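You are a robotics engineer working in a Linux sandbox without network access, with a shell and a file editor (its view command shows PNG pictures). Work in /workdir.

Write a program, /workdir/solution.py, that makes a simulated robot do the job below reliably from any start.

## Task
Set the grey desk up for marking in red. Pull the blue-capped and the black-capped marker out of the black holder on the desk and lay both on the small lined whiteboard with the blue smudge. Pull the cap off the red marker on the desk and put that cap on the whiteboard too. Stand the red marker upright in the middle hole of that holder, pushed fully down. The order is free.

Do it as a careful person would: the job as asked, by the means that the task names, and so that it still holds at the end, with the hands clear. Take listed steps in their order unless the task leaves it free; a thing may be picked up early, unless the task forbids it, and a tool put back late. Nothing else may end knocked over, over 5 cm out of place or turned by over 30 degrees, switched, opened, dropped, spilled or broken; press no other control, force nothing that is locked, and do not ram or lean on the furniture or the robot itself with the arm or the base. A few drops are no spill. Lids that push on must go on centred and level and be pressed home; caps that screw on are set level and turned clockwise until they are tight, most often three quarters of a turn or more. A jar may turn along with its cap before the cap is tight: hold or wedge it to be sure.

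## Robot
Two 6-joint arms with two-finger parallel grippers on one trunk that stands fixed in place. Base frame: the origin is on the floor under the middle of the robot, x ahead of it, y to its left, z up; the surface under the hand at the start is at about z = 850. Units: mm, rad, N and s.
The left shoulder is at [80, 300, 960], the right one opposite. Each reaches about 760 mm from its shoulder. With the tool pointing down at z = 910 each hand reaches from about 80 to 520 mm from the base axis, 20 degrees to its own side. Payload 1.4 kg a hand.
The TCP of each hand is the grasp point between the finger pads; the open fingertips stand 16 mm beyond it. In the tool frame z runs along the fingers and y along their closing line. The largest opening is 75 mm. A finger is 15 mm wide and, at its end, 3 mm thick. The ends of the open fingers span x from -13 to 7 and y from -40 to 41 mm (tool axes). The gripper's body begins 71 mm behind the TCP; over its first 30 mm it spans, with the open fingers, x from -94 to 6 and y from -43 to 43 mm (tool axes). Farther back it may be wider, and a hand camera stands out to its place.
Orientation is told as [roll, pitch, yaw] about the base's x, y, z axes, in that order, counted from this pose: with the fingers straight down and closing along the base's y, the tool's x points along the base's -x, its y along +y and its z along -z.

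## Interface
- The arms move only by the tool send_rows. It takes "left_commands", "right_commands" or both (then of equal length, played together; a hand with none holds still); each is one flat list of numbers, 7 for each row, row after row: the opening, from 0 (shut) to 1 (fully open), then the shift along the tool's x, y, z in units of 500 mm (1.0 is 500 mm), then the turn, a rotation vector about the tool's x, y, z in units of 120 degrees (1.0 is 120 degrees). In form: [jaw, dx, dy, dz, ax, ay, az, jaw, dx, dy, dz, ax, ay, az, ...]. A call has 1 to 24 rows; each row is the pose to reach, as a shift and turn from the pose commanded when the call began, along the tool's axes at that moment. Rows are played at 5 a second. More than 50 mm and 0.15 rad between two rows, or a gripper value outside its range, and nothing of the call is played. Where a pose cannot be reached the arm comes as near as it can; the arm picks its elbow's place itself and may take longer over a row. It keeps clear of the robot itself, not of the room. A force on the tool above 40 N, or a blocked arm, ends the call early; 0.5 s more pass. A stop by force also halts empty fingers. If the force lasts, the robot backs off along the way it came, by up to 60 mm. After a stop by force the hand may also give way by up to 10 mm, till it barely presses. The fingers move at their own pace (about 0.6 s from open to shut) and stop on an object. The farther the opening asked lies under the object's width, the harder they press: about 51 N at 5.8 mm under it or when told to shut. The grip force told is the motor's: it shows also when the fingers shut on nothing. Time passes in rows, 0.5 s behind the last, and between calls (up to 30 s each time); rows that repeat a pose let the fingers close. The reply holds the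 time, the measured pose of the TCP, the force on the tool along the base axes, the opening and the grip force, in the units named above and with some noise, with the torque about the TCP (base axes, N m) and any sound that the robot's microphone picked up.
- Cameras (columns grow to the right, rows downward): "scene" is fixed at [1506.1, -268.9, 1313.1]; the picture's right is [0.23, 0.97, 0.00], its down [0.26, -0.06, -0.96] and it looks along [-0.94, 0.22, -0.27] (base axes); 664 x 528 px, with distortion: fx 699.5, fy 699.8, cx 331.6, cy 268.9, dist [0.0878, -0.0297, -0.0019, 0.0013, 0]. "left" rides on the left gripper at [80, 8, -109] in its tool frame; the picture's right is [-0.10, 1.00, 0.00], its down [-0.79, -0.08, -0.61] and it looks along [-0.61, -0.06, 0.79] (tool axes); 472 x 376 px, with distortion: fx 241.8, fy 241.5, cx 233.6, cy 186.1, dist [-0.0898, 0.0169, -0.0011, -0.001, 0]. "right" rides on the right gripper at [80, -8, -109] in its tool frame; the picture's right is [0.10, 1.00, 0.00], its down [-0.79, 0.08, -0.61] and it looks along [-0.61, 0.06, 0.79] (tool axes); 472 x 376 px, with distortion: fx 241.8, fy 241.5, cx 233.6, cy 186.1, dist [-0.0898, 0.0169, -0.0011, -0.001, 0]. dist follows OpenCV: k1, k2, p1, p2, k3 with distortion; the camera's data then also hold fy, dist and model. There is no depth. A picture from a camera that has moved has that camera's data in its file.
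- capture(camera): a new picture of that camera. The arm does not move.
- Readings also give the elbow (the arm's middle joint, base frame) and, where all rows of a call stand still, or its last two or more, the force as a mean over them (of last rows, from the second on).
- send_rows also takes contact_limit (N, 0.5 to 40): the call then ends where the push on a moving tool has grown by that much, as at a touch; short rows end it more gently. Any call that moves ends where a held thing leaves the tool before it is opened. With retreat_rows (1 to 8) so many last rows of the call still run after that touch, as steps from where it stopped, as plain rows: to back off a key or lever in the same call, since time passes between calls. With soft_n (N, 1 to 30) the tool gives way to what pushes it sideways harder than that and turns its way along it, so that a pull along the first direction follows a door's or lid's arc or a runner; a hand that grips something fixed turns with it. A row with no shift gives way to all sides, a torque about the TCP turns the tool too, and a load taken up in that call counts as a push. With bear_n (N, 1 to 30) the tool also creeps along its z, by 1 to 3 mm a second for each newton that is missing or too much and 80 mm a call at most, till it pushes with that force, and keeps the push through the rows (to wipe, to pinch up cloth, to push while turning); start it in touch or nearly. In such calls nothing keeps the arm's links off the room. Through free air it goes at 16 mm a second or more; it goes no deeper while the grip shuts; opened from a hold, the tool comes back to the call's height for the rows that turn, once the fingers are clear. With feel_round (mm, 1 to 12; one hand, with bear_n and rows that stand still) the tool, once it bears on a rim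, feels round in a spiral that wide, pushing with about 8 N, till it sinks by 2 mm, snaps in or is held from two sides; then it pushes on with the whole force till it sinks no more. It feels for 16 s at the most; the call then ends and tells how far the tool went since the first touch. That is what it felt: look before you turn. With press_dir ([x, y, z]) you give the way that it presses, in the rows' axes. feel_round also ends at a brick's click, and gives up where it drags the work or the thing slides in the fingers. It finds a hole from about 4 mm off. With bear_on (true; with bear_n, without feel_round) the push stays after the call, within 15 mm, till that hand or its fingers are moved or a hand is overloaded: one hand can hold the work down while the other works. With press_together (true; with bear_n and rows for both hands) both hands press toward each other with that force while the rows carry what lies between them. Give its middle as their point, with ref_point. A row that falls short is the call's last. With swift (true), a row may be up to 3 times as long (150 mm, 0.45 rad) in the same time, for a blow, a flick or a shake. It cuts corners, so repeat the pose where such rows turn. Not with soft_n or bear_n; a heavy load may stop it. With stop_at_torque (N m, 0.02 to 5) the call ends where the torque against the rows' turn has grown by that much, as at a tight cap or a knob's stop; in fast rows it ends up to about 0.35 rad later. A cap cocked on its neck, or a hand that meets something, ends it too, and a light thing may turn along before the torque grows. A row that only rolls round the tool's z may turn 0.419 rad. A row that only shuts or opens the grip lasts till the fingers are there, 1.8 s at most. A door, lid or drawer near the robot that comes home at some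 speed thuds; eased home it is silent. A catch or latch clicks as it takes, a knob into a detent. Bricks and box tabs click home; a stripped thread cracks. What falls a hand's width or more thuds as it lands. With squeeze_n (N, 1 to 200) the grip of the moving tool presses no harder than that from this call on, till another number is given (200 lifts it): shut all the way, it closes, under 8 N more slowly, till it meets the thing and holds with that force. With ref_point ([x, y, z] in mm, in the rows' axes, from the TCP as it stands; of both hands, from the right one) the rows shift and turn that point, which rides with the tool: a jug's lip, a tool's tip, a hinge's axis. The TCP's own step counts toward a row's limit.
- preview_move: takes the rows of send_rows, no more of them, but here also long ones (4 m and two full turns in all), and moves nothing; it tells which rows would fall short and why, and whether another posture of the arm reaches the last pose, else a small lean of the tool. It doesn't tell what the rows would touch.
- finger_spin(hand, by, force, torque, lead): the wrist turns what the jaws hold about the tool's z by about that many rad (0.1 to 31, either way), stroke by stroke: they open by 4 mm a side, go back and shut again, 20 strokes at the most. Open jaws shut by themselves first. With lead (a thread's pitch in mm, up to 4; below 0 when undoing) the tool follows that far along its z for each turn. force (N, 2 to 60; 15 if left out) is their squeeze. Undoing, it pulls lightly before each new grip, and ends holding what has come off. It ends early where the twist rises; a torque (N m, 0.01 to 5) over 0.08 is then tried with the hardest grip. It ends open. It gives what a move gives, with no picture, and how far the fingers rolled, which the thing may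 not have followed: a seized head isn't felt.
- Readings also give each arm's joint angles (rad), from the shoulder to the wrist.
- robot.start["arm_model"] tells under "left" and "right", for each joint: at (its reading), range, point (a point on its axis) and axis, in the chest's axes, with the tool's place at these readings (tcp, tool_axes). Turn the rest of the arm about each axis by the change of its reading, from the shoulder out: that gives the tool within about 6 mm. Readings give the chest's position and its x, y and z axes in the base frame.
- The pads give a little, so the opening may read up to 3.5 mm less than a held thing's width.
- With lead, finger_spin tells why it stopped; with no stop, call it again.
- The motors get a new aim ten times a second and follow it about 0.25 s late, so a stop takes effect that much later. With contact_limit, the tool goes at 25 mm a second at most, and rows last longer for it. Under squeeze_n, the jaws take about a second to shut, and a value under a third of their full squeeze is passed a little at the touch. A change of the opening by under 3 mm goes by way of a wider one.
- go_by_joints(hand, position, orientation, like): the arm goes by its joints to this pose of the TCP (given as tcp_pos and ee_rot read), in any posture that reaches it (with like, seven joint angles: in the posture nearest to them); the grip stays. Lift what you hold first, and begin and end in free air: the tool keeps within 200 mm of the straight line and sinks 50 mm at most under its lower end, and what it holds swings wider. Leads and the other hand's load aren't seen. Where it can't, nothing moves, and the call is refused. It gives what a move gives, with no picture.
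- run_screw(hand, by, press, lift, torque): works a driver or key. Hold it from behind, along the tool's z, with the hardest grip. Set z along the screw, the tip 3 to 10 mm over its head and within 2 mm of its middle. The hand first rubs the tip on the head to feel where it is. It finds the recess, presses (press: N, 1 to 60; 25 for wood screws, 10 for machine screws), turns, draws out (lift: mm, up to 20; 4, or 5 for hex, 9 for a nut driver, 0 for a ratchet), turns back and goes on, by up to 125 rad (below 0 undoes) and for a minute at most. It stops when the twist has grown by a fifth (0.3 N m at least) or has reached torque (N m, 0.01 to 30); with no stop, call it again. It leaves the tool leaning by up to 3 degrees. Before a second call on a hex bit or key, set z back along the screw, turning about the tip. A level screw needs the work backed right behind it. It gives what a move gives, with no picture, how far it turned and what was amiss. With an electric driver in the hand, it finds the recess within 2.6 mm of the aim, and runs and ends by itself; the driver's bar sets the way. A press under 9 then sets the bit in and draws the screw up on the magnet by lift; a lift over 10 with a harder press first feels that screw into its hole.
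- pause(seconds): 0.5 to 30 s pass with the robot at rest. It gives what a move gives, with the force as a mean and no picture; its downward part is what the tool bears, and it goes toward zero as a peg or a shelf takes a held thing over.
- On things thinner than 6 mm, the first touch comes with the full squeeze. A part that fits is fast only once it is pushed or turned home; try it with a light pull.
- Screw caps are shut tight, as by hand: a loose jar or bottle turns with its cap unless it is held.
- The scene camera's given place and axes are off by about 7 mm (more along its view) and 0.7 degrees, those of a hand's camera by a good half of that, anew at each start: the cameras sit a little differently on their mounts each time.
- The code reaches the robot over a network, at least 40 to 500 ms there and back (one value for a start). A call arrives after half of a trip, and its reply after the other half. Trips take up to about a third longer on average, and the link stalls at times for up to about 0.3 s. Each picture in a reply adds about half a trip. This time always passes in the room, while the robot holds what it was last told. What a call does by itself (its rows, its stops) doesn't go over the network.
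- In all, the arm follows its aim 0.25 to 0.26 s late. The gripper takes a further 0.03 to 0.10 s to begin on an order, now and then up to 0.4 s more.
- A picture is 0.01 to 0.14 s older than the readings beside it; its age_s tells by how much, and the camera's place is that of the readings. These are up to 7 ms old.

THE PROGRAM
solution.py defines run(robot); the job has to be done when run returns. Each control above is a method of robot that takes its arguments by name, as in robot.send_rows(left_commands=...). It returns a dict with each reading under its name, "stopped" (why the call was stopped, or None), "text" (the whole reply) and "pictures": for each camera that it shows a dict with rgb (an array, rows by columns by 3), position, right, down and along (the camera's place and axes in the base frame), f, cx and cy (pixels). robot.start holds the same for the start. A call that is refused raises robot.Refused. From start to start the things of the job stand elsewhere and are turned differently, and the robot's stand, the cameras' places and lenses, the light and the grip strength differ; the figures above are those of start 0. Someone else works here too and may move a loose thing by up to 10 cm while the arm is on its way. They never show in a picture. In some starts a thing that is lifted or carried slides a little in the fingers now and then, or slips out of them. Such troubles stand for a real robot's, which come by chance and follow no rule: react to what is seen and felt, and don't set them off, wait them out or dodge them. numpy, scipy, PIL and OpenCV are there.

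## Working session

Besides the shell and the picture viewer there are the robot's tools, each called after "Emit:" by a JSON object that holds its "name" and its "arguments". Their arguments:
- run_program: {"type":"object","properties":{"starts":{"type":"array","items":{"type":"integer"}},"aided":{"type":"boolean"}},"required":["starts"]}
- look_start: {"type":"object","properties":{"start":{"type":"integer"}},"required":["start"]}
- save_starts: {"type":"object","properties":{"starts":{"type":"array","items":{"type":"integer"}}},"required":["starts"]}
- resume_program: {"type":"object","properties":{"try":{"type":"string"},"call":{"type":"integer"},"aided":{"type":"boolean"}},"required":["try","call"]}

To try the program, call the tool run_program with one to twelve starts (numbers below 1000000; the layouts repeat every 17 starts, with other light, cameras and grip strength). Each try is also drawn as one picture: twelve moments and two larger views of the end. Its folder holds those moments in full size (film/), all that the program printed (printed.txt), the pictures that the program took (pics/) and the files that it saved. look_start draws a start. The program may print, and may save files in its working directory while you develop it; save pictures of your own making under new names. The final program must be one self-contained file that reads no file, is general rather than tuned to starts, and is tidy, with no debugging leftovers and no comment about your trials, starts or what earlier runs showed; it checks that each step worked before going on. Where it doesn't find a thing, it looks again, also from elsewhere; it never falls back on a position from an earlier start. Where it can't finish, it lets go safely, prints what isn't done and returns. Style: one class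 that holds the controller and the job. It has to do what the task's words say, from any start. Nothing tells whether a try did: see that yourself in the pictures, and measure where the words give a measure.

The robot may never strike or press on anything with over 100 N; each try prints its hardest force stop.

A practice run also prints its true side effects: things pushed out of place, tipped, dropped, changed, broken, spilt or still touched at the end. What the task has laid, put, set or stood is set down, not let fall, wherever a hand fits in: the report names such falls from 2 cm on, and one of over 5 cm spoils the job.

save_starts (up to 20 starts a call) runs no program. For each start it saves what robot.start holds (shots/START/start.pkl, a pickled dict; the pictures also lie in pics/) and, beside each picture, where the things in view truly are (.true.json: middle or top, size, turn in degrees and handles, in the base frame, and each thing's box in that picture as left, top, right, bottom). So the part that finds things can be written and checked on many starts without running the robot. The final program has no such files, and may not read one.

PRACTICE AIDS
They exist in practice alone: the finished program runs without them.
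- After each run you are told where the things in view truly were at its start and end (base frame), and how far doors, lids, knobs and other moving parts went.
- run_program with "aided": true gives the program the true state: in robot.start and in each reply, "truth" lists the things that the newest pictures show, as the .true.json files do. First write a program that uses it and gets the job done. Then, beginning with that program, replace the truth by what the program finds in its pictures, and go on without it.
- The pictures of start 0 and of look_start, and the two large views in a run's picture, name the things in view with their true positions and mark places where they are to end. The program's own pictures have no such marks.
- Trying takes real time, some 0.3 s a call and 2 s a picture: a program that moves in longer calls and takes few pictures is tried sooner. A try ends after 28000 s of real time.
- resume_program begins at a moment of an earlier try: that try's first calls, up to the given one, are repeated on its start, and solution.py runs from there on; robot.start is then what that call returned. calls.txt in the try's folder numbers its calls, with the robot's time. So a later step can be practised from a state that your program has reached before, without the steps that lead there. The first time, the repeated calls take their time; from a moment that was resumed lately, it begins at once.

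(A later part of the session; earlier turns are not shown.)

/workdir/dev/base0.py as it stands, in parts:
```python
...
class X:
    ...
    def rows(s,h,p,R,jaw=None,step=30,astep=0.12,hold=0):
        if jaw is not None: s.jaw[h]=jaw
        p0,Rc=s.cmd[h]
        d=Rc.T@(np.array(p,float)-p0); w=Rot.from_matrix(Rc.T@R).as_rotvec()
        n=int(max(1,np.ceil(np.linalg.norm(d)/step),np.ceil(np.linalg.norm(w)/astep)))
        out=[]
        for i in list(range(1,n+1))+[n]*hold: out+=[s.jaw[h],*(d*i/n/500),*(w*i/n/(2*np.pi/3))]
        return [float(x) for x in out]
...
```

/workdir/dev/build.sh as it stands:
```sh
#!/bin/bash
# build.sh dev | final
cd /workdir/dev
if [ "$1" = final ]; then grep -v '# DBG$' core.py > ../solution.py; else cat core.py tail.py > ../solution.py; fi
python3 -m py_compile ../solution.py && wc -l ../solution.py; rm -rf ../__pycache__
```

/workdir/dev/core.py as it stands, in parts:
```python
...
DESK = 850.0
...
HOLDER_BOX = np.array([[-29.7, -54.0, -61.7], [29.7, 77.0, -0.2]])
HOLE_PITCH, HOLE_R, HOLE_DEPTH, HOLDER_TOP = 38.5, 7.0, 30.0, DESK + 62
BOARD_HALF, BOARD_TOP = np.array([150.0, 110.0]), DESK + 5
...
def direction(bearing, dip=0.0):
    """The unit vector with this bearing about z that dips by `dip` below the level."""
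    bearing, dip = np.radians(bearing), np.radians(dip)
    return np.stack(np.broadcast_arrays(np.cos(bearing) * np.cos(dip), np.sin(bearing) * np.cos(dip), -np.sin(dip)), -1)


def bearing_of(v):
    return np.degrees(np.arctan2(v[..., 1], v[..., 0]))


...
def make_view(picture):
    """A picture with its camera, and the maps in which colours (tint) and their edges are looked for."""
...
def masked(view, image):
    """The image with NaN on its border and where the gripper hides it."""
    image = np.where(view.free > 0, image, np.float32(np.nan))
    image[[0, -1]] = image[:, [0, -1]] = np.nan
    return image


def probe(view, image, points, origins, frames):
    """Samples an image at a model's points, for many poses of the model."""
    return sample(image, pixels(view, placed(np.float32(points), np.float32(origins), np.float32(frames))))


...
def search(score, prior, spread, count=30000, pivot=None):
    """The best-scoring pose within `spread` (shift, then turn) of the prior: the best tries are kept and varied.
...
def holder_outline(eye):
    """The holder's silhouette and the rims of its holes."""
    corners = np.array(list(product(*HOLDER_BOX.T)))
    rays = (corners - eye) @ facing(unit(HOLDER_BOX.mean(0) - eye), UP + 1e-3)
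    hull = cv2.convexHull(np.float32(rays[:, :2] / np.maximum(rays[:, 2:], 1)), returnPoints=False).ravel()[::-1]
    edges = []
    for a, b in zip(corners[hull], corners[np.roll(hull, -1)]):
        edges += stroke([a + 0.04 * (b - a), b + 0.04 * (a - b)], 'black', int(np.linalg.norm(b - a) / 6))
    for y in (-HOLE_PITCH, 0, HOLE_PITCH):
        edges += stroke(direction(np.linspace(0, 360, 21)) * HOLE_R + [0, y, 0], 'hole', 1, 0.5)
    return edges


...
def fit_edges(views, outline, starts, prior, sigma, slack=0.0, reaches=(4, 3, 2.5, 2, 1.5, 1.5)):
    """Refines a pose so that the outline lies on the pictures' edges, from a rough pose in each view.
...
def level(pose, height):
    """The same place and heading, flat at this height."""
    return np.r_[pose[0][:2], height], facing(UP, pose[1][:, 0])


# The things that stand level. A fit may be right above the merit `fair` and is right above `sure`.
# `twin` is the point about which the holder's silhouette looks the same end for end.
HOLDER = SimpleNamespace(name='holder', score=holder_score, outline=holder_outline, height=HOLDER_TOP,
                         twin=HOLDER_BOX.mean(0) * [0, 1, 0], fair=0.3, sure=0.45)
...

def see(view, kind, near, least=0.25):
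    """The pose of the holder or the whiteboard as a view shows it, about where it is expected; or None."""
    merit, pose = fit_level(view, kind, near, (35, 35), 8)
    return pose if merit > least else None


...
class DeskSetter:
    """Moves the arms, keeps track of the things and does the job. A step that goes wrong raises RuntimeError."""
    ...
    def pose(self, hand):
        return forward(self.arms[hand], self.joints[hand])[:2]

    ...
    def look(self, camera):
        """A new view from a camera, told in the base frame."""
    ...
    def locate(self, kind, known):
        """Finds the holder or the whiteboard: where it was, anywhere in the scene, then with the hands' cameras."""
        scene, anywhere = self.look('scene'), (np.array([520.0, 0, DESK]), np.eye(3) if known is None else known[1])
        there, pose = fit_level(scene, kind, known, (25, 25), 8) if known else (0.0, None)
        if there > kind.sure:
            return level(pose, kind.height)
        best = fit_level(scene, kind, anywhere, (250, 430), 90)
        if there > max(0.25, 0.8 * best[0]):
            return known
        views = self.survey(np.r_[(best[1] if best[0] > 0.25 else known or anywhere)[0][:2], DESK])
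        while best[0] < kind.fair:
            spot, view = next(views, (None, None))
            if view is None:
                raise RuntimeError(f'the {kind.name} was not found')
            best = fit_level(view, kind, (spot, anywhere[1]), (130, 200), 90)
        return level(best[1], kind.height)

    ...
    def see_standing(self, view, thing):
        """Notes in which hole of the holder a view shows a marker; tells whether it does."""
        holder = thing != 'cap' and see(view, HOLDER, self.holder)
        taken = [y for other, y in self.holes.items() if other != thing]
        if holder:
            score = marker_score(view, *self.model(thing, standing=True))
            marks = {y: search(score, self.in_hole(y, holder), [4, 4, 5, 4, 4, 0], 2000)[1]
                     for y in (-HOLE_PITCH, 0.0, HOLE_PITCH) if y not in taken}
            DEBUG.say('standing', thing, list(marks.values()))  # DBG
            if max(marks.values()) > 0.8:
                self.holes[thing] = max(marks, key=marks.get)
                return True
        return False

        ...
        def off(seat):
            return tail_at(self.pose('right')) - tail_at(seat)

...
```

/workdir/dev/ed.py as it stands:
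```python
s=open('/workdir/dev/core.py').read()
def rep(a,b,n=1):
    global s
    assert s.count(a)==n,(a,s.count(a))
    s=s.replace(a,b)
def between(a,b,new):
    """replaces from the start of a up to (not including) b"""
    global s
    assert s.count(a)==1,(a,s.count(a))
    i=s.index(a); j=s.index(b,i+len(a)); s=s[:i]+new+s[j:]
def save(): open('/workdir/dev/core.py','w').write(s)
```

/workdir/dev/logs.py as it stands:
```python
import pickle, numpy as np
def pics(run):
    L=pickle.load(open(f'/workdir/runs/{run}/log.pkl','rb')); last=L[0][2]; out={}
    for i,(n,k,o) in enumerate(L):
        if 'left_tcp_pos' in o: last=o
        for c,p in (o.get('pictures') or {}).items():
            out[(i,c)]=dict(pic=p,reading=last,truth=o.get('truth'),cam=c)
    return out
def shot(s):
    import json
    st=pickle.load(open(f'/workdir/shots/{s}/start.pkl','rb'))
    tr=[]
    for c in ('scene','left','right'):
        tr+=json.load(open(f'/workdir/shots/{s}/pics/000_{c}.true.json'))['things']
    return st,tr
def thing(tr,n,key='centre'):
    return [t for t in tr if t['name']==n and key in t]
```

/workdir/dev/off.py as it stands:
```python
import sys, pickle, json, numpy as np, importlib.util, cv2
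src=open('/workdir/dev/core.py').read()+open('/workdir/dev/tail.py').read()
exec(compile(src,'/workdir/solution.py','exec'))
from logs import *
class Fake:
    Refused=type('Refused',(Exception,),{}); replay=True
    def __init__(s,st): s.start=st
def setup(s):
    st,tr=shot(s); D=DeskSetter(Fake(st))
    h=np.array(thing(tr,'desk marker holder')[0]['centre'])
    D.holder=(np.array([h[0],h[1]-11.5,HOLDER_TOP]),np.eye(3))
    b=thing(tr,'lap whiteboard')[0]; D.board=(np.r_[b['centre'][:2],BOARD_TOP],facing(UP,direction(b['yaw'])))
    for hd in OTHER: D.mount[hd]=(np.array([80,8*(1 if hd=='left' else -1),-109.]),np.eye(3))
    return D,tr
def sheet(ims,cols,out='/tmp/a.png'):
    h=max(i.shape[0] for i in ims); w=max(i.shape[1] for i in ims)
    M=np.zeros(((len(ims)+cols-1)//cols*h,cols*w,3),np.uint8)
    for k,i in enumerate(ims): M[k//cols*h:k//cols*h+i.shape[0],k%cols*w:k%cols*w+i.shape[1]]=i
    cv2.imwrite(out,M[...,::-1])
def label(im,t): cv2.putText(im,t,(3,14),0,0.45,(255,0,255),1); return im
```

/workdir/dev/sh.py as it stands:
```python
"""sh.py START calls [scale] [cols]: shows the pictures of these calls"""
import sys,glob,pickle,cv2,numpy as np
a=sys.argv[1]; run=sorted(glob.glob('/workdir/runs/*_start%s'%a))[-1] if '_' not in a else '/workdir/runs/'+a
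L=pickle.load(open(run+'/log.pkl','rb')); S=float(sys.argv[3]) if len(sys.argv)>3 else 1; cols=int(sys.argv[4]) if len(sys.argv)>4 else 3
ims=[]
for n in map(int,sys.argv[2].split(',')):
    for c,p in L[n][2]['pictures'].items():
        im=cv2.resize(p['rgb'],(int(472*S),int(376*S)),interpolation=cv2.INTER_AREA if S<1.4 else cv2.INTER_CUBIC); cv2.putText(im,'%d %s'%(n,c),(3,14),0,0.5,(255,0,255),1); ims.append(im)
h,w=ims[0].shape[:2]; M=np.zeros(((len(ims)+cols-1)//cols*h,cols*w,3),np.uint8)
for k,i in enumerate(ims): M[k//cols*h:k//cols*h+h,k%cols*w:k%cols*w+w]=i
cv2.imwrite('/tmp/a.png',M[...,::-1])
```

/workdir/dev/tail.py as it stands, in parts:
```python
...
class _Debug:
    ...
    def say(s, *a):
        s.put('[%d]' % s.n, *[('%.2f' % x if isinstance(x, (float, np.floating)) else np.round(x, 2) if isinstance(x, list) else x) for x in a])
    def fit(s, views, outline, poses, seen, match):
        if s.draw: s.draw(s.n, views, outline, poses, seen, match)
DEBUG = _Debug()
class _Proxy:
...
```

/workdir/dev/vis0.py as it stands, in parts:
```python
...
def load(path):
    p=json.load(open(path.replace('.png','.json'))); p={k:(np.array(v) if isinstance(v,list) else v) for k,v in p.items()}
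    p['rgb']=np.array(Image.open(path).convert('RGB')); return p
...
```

```bash
cd /workdir/dev; cat > p16.py <<'E'
"""twin margins in all views where the holder was seen"""
from off import *
import off, glob
G=off.__dict__
def hole_mark(view,pose):
    ring=direction(np.arange(0,360,30))
    im=masked(view,np.log(view.edge['white']+8))
    out=[]
    for y in (-HOLE_PITCH,0,HOLE_PITCH):
        a=probe(view,im,ring*3.5+[0,y,0],pose[0][None],pose[1][None])[0]; b=probe(view,im,ring*11.5+[0,y,0],pose[0][None],pose[1][None])[0]
        out.append(np.nanmedian(b)-np.nanmedian(a))
    return np.array(out)
for st in sys.argv[1:]:
    run=sorted(glob.glob('/workdir/runs/*_start%s'%st))[-1]
    L=pickle.load(open(run+'/log.pkl','rb')); DEBUG.out=open('/dev/null','w'); rows=[]; done=set()
    orig=G.setdefault('fit_level0',G['fit_level'])
    def fl(view,kind,near,reach,yaw):
        m,p=orig(view,kind,near,reach,yaw)
        cam='scene' if view.tilt==0.7 else 'hand'
        if kind is HOLDER and m>0.22 and (cam=='hand' or DEBUG.n==1 or (DEBUG.n>100 and 's' not in done)):
            if cam=='scene' and DEBUG.n>100: done.add('s')
            t=(p[0]+2*p[1]@kind.twin,p[1]*[-1,-1,1])
            f=[fit_edges([view],kind.outline,[s],level(s,kind.height),[99,99,12,view.tilt,view.tilt,30],reaches=(3,2.5,2,1.5,1.5)) for s in (p,t)]
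            if p[1][0,0]<0: f=f[::-1]
            rows.append('%s%d %.2f/%.2f %s/%s'%(cam[0],DEBUG.n,f[0].match,f[1].match,np.round(hole_mark(view,f[0].pose),1),np.round(hole_mark(view,f[1].pose),1)))
        return m,p
    G['fit_level']=fl
    class Replay(Fake):
        i=0
        def __getattr__(s,name):
            def call(**k):
                s.i+=1
                if s.i>=len(L) or L[s.i][0]!=name or s.i>200: raise KeyboardInterrupt
                return L[s.i][2]
            return call
    try: DeskSetter(off._Proxy(Replay(L[0][2]))).run()
    except KeyboardInterrupt: pass
    print(st,'\n   '+'\n   '.join(rows[:6]+rows[-3:-2]),flush=True)
E
(python3 p16.py 110 111 112 113 114 115 2>&1 | grep -v '!!\|desk is' > /tmp/o1 &  python3 p16.py 116 117 118 119 120 121 2>&1 | grep -v '!!\|desk is' > /tmp/o2; wait); cat /tmp/o1 /tmp/o2; python3 sh.py 114 1,5,8,188 1.3 2
```

```text
110 
   s1 0.58/0.45 [-1.5  1.2 -1.4]/[-0.   0.1 -0.1]
   h8 0.55/0.41 [0.3 2.4 0.5]/[ 0.  -0.1 -0. ]
   h11 0.58/0.44 [0.8 2.  0.2]/[-0.  0. -0.]
   h16 0.65/0.51 [-0.1  2.   0.1]/[-0.   0.  -0.1]
   h19 0.72/0.54 [-0.2  1.9  1.1]/[-0.  -0.  -0.1]
   s127 0.89/0.47 [1.1 1.2 1.2]/[ 0.  -0.  -0.1]
   h136 0.94/0.53 [1.6 1.6 1.8]/[ 0.  -0.1 -0. ]
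111 
   s1 0.50/0.41 [-1.5  1.3 -1.5]/[-0.   0.1 -0.1]
   h8 0.58/0.43 [0.6 2.4 0.4]/[ 0.  -0.1 -0.1]
   h11 0.66/0.49 [0.6 1.8 0.2]/[-0. -0. -0.]
   h16 0.65/0.50 [-0.1  1.9  0.1]/[ 0.   0.1 -0.1]
   h19 0.65/0.51 [-0.1  1.7  0.1]/[ 0.  0. -0.]
   s122 0.75/0.43 [1.2 1.2 1.2]/[-0.  -0.  -0.1]
   h131 0.88/0.47 [1.4 1.6 1.8]/[ 0.  -0.2 -0. ]
112 
   s1 0.58/0.49 [-1.4  1.3 -1.4]/[-0.   0.1 -0.1]
   h8 0.56/0.41 [0.4 2.1 0.3]/[ 0.  -0.1 -0. ]
   h11 0.54/0.44 [0.6 1.9 0.2]/[-0.  -0.  -0.1]
   h16 0.65/0.51 [-0.1  1.8 -0. ]/[ 0.   0.  -0.1]
   h19 0.69/0.54 [-0.3  1.8  0.9]/[ 0.  -0.1 -0.1]
   s126 0.87/0.51 [1.3 1.3 1.3]/[-0.  0. -0.]
   h135 0.92/0.54 [1.4 1.5 1.6]/[ 0.  -0.1  0. ]
113 
   s1 0.59/0.46 [-1.5  1.2 -1.4]/[-0.1  0.1 -0.1]
   h8 0.51/0.40 [0.5 2.1 0.4]/[ 0.  -0.1 -0.1]
   h11 0.61/0.48 [0.5 1.4 0.2]/[-0.  0. -0.]
   h16 0.58/0.49 [0.1 1.6 0.1]/[-0.   0.  -0.1]
   h19 0.63/0.52 [-0.   1.8  0.9]/[ 0.  -0.  -0.1]
   s126 0.89/0.47 [1.2 1.2 1.2]/[-0. -0. -0.]
   h135 0.80/0.49 [1.3 1.6 1.7]/[ 0.  -0.2 -0. ]
/workdir/dev/p16.py:11: RuntimeWarning: All-NaN slice encountered
  out.append(np.nanmedian(b)-np.nanmedian(a))
114 
   s1 0.53/0.48 [-1.7  1.  -1.7]/[-0.1  0.1 -0.1]
   h5 0.44/0.44 [0.9 1.5 0.2]/[-0. -0. nan]
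   h8 0.64/0.57 [-0.   1.2  0.1]/[ 0. -0. -0.]
   h13 0.46/0.41 [0.9 2.  0.3]/[-0. -0. -0.]
   h16 0.65/0.57 [-0.   1.2  0.2]/[ 0.1 -0.  -0. ]
   h19 0.67/0.56 [0.9 1.9 0. ]/[ nan -0.1 -0.1]
   h188 0.91/0.52 [1.2 1.4 1.5]/[ 0. -0. -0.]
115 
   s1 0.66/0.53 [-1.2  1.5 -1.1]/[-0.1  0.1 -0.1]
   h8 0.55/0.44 [ 0.5  1.8 -0.2]/[ 0.  -0.  -0.1]
   h11 0.58/0.47 [0.4 1.4 0. ]/[ 0.  0. -0.]
   h15 0.61/0.47 [-0.1  2.1  0.3]/[-0.1  0.  -0. ]
   h18 0.63/0.51 [0.  1.9 0.1]/[-0.  0. -0.]
   s123 0.95/0.56 [1.5 1.5 1.6]/[-0.1 -0.  -0. ]
   h132 0.92/0.53 [1.6 1.7 2.1]/[-0.  -0.1 -0. ]
116 
   s1 0.59/0.50 [-1.5  1.2 -1.5]/[-0.1  0.  -0.1]
   h9 0.60/0.46 [0.7 1.9 0.2]/[ 0. -0. -0.]
   h12 0.61/0.47 [ 0.3  1.5 -0.2]/[ 0.1 -0.  -0.1]
   h17 0.58/0.48 [0.  1.5 0.1]/[-0.  0. -0.]
   h21 0.62/0.50 [-0.4  0.9 -0.3]/[ 0.   0.1 -0.1]
   s128 0.81/0.53 [1.3 1.2 1.3]/[-0.  -0.1 -0. ]
   h144 0.82/0.52 [0.9 1.2 1.4]/[-0.  -0.1 -0. ]
117 
   s1 0.61/0.48 [-1.7  1.1 -1.6]/[-0.   0.1 -0.1]
   h8 0.50/0.41 [0.3 2.1 0.3]/[ 0.  -0.1 -0. ]
   h11 0.60/0.48 [0.5 1.5 0.1]/[ 0.  0. -0.]
   h16 0.65/0.51 [-0.2  1.9  0.2]/[ 0.   0.1 -0.1]
   h19 0.64/0.51 [-0.1  1.8 -0. ]/[ 0.1  0.  -0.1]
   s121 0.92/0.51 [1.1 1.1 1.2]/[-0.  0. -0.]
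   h130 0.90/0.49 [1.5 1.6 1.8]/[-0. -0.  0.]
118 
   s1 0.55/0.45 [-1.6  1.1 -1.5]/[ 0.   0.1 -0.1]
   h8 0.59/0.45 [0.4 2.2 0.2]/[-0.  -0.1 -0.1]
   h11 0.66/0.49 [0.6 1.7 0.1]/[ 0.  0. -0.]
   h16 0.62/0.49 [ 0.   1.5 -0. ]/[-0.   0.1 -0. ]
   h19 0.66/0.53 [-0.1  1.8  0.7]/[-0.1 -0.1 -0.1]
   s119 0.79/0.46 [1.1 1.1 1.1]/[ 0. -0. -0.]
   h128 0.85/0.49 [1.3 1.5 1.7]/[ 0.  -0.1 -0. ]
119 
   s1 0.56/0.48 [-1.4  1.3 -1.3]/[-0.   0.1 -0. ]
   h8 0.60/0.41 [0.5 2.3 0.4]/[ 0.  -0.2 -0.1]
   h11 0.65/0.50 [0.8 1.9 0.2]/[ 0. -0. -0.]
   h16 0.68/0.52 [-0.2  1.7  0. ]/[ 0.   0.  -0.1]
   h19 0.68/0.53 [-0.2  2.   0.9]/[ 0.1 -0.1 -0.1]
   s128 0.85/0.52 [1.3 1.3 1.4]/[ 0. -0. -0.]
   h137 0.80/0.40 [1.6 1.5 1.7]/[ 0.  -0.1 -0. ]
120 
   s1 0.62/0.50 [-1.4  1.4 -1.2]/[ 0.   0.1 -0.1]
   h8 0.58/0.42 [0.4 2.2 0.4]/[-0.  -0.1 -0. ]
   h11 0.53/0.42 [0.7 1.6 0.3]/[-0.  -0.  -0.1]
   h16 0.66/0.52 [-0.1  1.9  0.2]/[ 0.   0.  -0.1]
   h19 0.71/0.54 [-0.2  1.8  1. ]/[ 0.  -0.1 -0.1]
   s122 0.92/0.53 [1.4 1.4 1.5]/[ 0. -0. -0.]
   h131 0.91/0.54 [1.4 1.5 1.8]/[ 0.  -0.1  0. ]
121 
   s1 0.60/0.48 [-1.4  1.4 -1.2]/[-0.   0.1 -0.1]
   h8 0.58/0.31 [0.3 2.  0.2]/[ 0.  -0.1 -0.1]
   h11 0.67/0.49 [0.5 1.6 0.1]/[ 0.  0. -0.]
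   h14 0.62/0.48 [-0.1  1.4 -0.5]/[ 0.2  0.  -0. ]
   h19 0.65/0.51 [-0.1  1.8  0. ]/[ 0.   0.  -0.1]
   h22 0.67/0.52 [-0.3  2.2  0.8]/[ 0.1 -0.1 -0.1]
   h132 0.88/0.47 [1.4 1.6 1.7]/[-0.  -0.1 -0. ]
```

View /tmp/a.png

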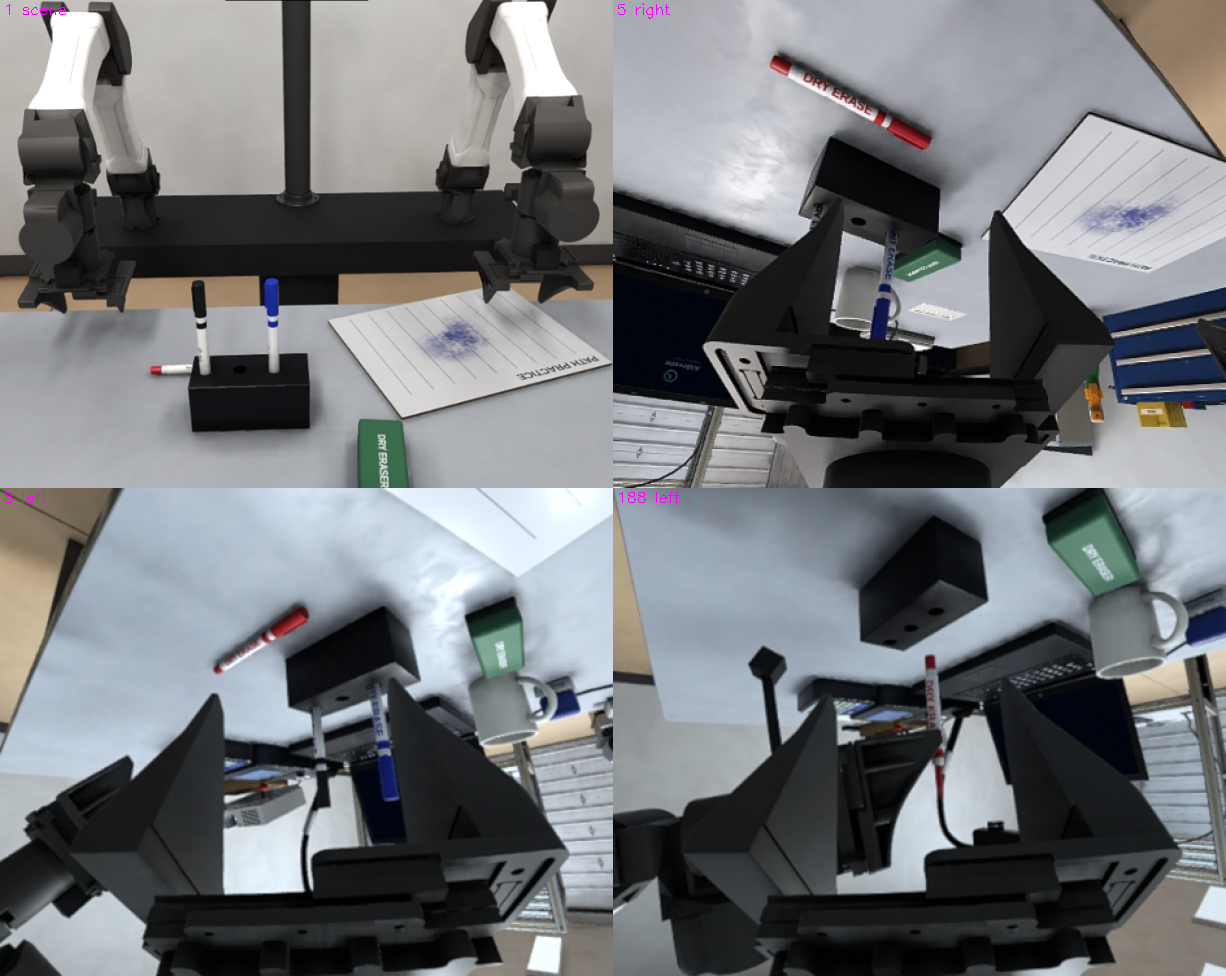

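```bash
cd /workdir/dev; python3 - <<'E'
from ed import *
between("# The things that stand level.","def see(view, kind",'''def shows_hole(view, holder):
    """Whether a view has a dark spot where the holder at this pose has a hole."""
    rings = np.array([direction(np.arange(0, 360, 30)) * radius + [0, y, 0]
                      for y, radius in product(HOLES, (HOLE_R / 2, HOLE_R + 4.5))])
    light = probe(view, masked(view, view.edge['white'] + 8), rings.reshape(-1, 3), holder[0][None], holder[1][None])
    inside, around = np.median(light.reshape(len(HOLES), 2, -1), axis=2).T
    return (around > 1.6 * inside).any()


# The things that stand level. A fit may be right above the merit `fair` and is right above `sure`.
HOLDER = SimpleNamespace(name='holder', score=holder_score, outline=holder_outline, height=HOLDER_TOP,
                         fair=0.3, sure=0.45)
BOARD = SimpleNamespace(name='whiteboard', score=board_score, outline=board_outline, height=BOARD_TOP,
                        fair=0.58, sure=0.62)


def fit_level(view, kind, near, reach, yaw):
    """The merit (0 to 1) and the pose of the best fit within `reach` and `yaw` of `near`, searched tile by tile.

    The holder's silhouette is the same end for end, so with `yaw` over 90 its holes have to show which end is which.
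    """
    def refine(start):
        return fit_edges([view], kind.outline, [start], level(start, kind.height),
                         [99, 99, 12, view.tilt, view.tilt, 30], reaches=(6, 4, 3, 2.5, 2, 1.5, 1.5))

    score, loose, tiles, best = kind.score(view), 1.8 * view.tilt, np.ceil(np.divide(reach, 130)), (0.0, near)
    tile, swing = reach / tiles, min(yaw, 90)
    for steps in product(*(np.arange(1 - count, count, 2) for count in tiles)):
        pose, mark = search(score, (np.r_[near[0][:2] + steps * tile, kind.height], near[1]),
                            [*tile, 10 + 2 * loose, loose, loose, swing + loose],
                            int(10000 * (1 + view.tilt) + tile.prod() * swing / 50), view.pivot)
        fits = [refine(pose)] if mark > max(best[0], 0.5) else []
        if fits and kind is HOLDER and yaw > 90:
            origin, axes = fits[0].pose
            fits.append(refine((origin + axes[:, 1] * HOLDER_BOX[:, 1].sum(), axes * [-1, -1, 1])))
            fits = [fit for fit in fits if shows_hole(view, fit.pose)]
        best = max([best] + [(mark * fit.match, fit.pose) for fit in fits], key=itemgetter(0))
    DEBUG.say(kind.name, best[0], best[1][0], bearing_of(best[1][1][:, 0]))  # DBG
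    return best


''')
rep("HOLE_PITCH, HOLE_R, HOLE_DEPTH, HOLDER_TOP = 38.5, 7.0, 30.0, DESK + 62","HOLES, HOLE_R, HOLE_DEPTH, HOLDER_TOP = (-38.5, 0.0, 38.5), 7.0, 30.0, DESK + 62")
rep("for y in (-HOLE_PITCH, 0, HOLE_PITCH):","for y in HOLES:")
rep("for y in (-HOLE_PITCH, 0.0, HOLE_PITCH) if","for y in HOLES if")
rep("""        scene, anywhere = self.look('scene'), (np.array([520.0, 0, DESK]), np.eye(3) if known is None else known[1])
""","""        anywhere, yaw = (np.array([520.0, 0, DESK]), known[1] if known else np.eye(3)), 90 if known else 180
        scene = self.look('scene')
""")
rep("anywhere, (250, 430), 90)","anywhere, (250, 430), yaw)")
rep("(130, 200), 90)","(130, 200), yaw)")
save()
E
./build.sh dev; ls ../shots | tr '\n' ' '; cat > p17.py <<'E'
"""first holder fit on all saved starts and logs"""
from off import *
import glob,os
DEBUG.out=open('/dev/null','w')
items=[]
for s in sorted(map(int,os.listdir('/workdir/shots'))):
    st,tr=shot(s); items.append((s,st,thing(tr,'desk marker holder')[0]['centre']))
for r in sorted(glob.glob('/workdir/runs/01[256]_*/log.pkl')):
    st=pickle.load(open(r,'rb'))[0][2]; items.append((r.split('/')[-2],st,[t for t in st['truth'] if t['name']=='desk marker holder'][0]['centre']))
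for s,st,c in items[int(sys.argv[1])::2]:
    v=make_view(st['pictures']['scene'])
    m,p=fit_level(v,HOLDER,(np.array([520.,0,DESK]),np.eye(3)),(250,430),180)
    print(s,'%.2f'%m,(p[0][:2]-c[:2]+[0,11.5]).round(),'%.0f'%bearing_of(p[1][:,0]),end=' | ',flush=True)
E
(python3 p17.py 0 > /tmp/o1 2>&1 & python3 p17.py 1 > /tmp/o2 2>&1; wait); cat /tmp/o1 /tmp/o2
```

```text
1423 ../solution.py
0 1 10 11 12 13 14 15 16 17 18 19 2 20 21 22 23 24 25 26 27 28 29 3 30 31 32 33 34 35 36 37 38 39 4 40 41 42 43 44 45 46 47 48 49 5 50 51 52 53 54 55 56 6 7 8 9 0 0.58 [-19.  10.] 1 | 2 0.65 [-1. -3.] 1 | 4 0.61 [-9. 12.] 1 | 6 0.60 [-2. -2.] 0 | 8 0.59 [-5.  4.] -0 | 10 0.51 [-1.  2.] -1 | 12 0.64 [-23.  -7.] 0 | 14 0.61 [-17.  -1.] 0 | 16 0.64 [ 24. -21.] 2 | 18 0.59 [4. 2.] -0 | 20 0.56 [-13.   3.] -0 | 22 0.61 [-12.   5.] -1 | 24 0.64 [-5.  3.] -1 | 26 0.57 [17. -2.] 0 | 28 0.52 [-5.  1.] 3 | 30 0.51 [-8. -1.] -2 | 32 0.56 [-9.  8.] 1 | 34 0.56 [  0. -16.] -0 | 36 0.60 [ 7. -9.] 1 | 38 0.57 [-11.  -8.] 0 | 40 0.61 [-1. -2.] 0 | 42 0.60 [3. 9.] -0 | 44 0.65 [ 10. -10.] 0 | 46 0.50 [-13.  -2.] -0 | 48 0.55 [-12.   5.] -0 | 50 0.62 [-19.  -1.] 1 | 52 0.63 [ 9. -5.] -0 | 54 0.57 [-8. -2.] -1 | 56 0.58 [-4. -2.] -0 | 012_start101 0.61 [ 9. -6.] -0 | 012_start103 0.58 [-3.  3.] -0 | 012_start105 0.51 [-23.   3.] -0 | 012_start99 0.63 [ 2. 10.] -1 | 015_start103 0.58 [-3.  3.] -0 | 015_start107 0.48 [-9.  1.] -3 | 015_start109 0.60 [-16.  10.] 0 | 015_start99 0.63 [ 2. 10.] -1 | 016_start111 0.48 [-10.   3.] -1 | 016_start113 0.59 [-0. -8.] 1 | 016_start115 0.66 [-3. -1.] -0 | 016_start117 0.57 [4. 2.] 0 | 016_start119 0.53 [-8. 18.] -1 | 016_start121 0.59 [ 4. -1.] 1 | 1 0.49 [-11.  -6.] 0 | 3 0.61 [10.  8.] -1 | 5 0.58 [-9. -0.] -1 | 7 0.63 [7. 2.] 0 | 9 0.59 [1. 7.] 1 | 11 0.56 [-4.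  6.] -1 | 13 0.66 [6. 4.] -0 | 15 0.47 [-8.  4.] -0 | 17 0.61 [-4. 13.] -1 | 19 0.56 [-5. -8.] 1 | 21 0.57 [ -6. -15.] -0 | 23 0.61 [-10.  -4.] 1 | 25 0.62 [-5.  3.] -0 | 27 0.53 [-13.   4.] 1 | 29 0.58 [-8.  1.] -0 | 31 0.57 [-13.  -5.] 0 | 33 0.53 [-13.   2.] 0 | 35 0.60 [-8.  0.] -0 | 37 0.51 [2. 7.] -0 | 39 0.65 [-6. -9.] 1 | 41 0.65 [6. 0.] -0 | 43 0.58 [ -3. -10.] 1 | 45 0.51 [15.  7.] -1 | 47 0.51 [ 2. -1.] 0 | 49 0.44 [ 0. -2.] -0 | 51 0.60 [-1. -9.] 0 | 53 0.63 [-12. -12.] -0 | 55 0.57 [ -6. -15.] 1 | 012_start100 0.48 [-7. 10.] -0 | 012_start102 0.60 [ 4. -7.] 0 | 012_start104 0.64 [ 5. -6.] -0 | 012_start98 0.25 [-21.  17.] -2 | 015_start102 0.60 [ 4. -7.] 0 | 015_start106 0.58 [-13.  -4.] 0 | 015_start108 0.55 [8. 2.] -0 | 015_start98 0.25 [-21.  17.] -2 | 016_start110 0.58 [6. 1.] 1 | 016_start112 0.58 [-1. -4.] 0 | 016_start114 0.53 [ 3. -3.] 1 | 016_start116 0.59 [2. 9.] 0 | 016_start118 0.52 [-1.  3.] 0 | 016_start120 0.62 [-8.  4.] 0 | 
```

```bash
cd /workdir/dev; cat > p18.py <<'E'
"""moved things and slides in the logs"""
import glob,re,sys,numpy as np
num=lambda t:np.array([float(x) for x in re.findall(r'-?\d+\.?\d*(?:e-?\d+)?',t)])
for f in sorted(glob.glob('/workdir/runs/%s_*/debug.txt'%sys.argv[1])):
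    out=[]; first={}; n='0'
    for l in open(f):
        m=re.match(r'\[(\d+)\]',l)
        if m: n=m[1]
        m=re.match(r'\s+T (lap whiteboard|desk marker holder) \[(.*?)\]',l)
        if m:
            p=num(m[2]); q=first.setdefault(m[1],p)
            if np.linalg.norm(p-q)>6: out.append('%s@%s moved %s'%(m[1],n,p-q)); first[m[1]]=p
        m=re.match(r'\[\d+\] grip (\w+) (\S+) (\S+) (\S+) \[(.*?)\] \[(.*?)\] was \[(.*?)\] \[(.*?)\]',l)
        if m:
            d=num(m[5])-num(m[7]); a=np.degrees(np.arccos(min(1,num(m[6])@num(m[8])/np.linalg.norm(num(m[6]))/np.linalg.norm(num(m[8])))))
            if np.linalg.norm(d)>5.5 or a>7 or max(float(m[3]),float(m[4]))<0.3: out.append('%s@%s d%s %.0fdeg (%s %s %s)'%(m[1],n,d.round(),a,m[2],m[3],m[4]))
    print(f.split('/')[-2],'; '.join(out)[:400])
E
python3 p18.py '01[2356]'
```

```text
013_start100 
013_start102 
013_start104 
013_start105 
013_start98 
013_start99 
015_start102 blue@40 d[-7.  0. -0.] 2deg (0.95 0.18 0.62)
015_start103 
015_start106 
015_start107 
015_start108 
015_start109 
015_start98 
015_start99 
016_start110 black@68 d[-5.  0.  2.] 1deg (0.81 0.44 0.65)
016_start111 
016_start112 black@71 d[-5. -0.  6.] 2deg (0.84 0.58 0.86)
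016_start113 
016_start114 cap@171 d[-3.  0. -0.] 0deg (0.97 0.13 0.16)
016_start115 blue@35 d[-5. -0.  4.] 1deg (0.95 0.43 0.67)
016_start116 
016_start117 
016_start118 blue@36 d[-6. -0.  2.] 3deg (0.95 0.33 0.59); cap@108 d[-2.  0.  1.] 2deg (0.97 0.28 0.22)
016_start119 black@66 d[-4.  0.  4.] 1deg (0.84 0.84 0.56)
016_start120 
016_start121 
```

```bash
cd /workdir/dev; cat > p19.py <<'E'
import glob,pickle,numpy as np
for f in sorted(glob.glob('/workdir/runs/*/log.pkl')):
    L=pickle.load(open(f,'rb')); last={}; out=[]
    if not isinstance(L,list): continue
    for n,e in enumerate(L):
        o=e[2] if len(e)>2 and isinstance(e[2],dict) else {}
        for t in o.get('truth') or []:
            if 'centre' in t and t['name'] in ('lap whiteboard','desk marker holder','board eraser','mug','used paper cup','board cleaner spray','teach pendant'):
                p=np.array(t['centre']); q=last.setdefault(t['name'],p)
                if np.linalg.norm(p-q)>8: out.append('%s@%d %s'%(t['name'],n,p-q)); last[t['name']]=p
    if out: print(f,out)
E
python3 p19.py; ls ../runs
```

```text
/workdir/runs/003_start4/log.pkl ['desk marker holder@80 [15.  9.  0.]']
/workdir/runs/012_start102/log.pkl ['desk marker holder@166 [16.  2.  0.]']
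/workdir/runs/012_start99/log.pkl ['lap whiteboard@10 [15. 65.  0.]']
002_start4
003_start4
004_start4
005_start4
006_start4
007_start4
010_start4
011_start4
012_start100
012_start101
012_start102
012_start103
012_start104
012_start105
012_start98
012_start99
013_start100
013_start102
013_start104
013_start105
013_start98
013_start99
014_start102
015_start102
015_start103
015_start106
015_start107
015_start108
015_start109
015_start98
015_start99
016_start110
016_start111
016_start112
016_start113
016_start114
016_start115
016_start116
016_start117
016_start118
016_start119
016_start120
016_start121
```

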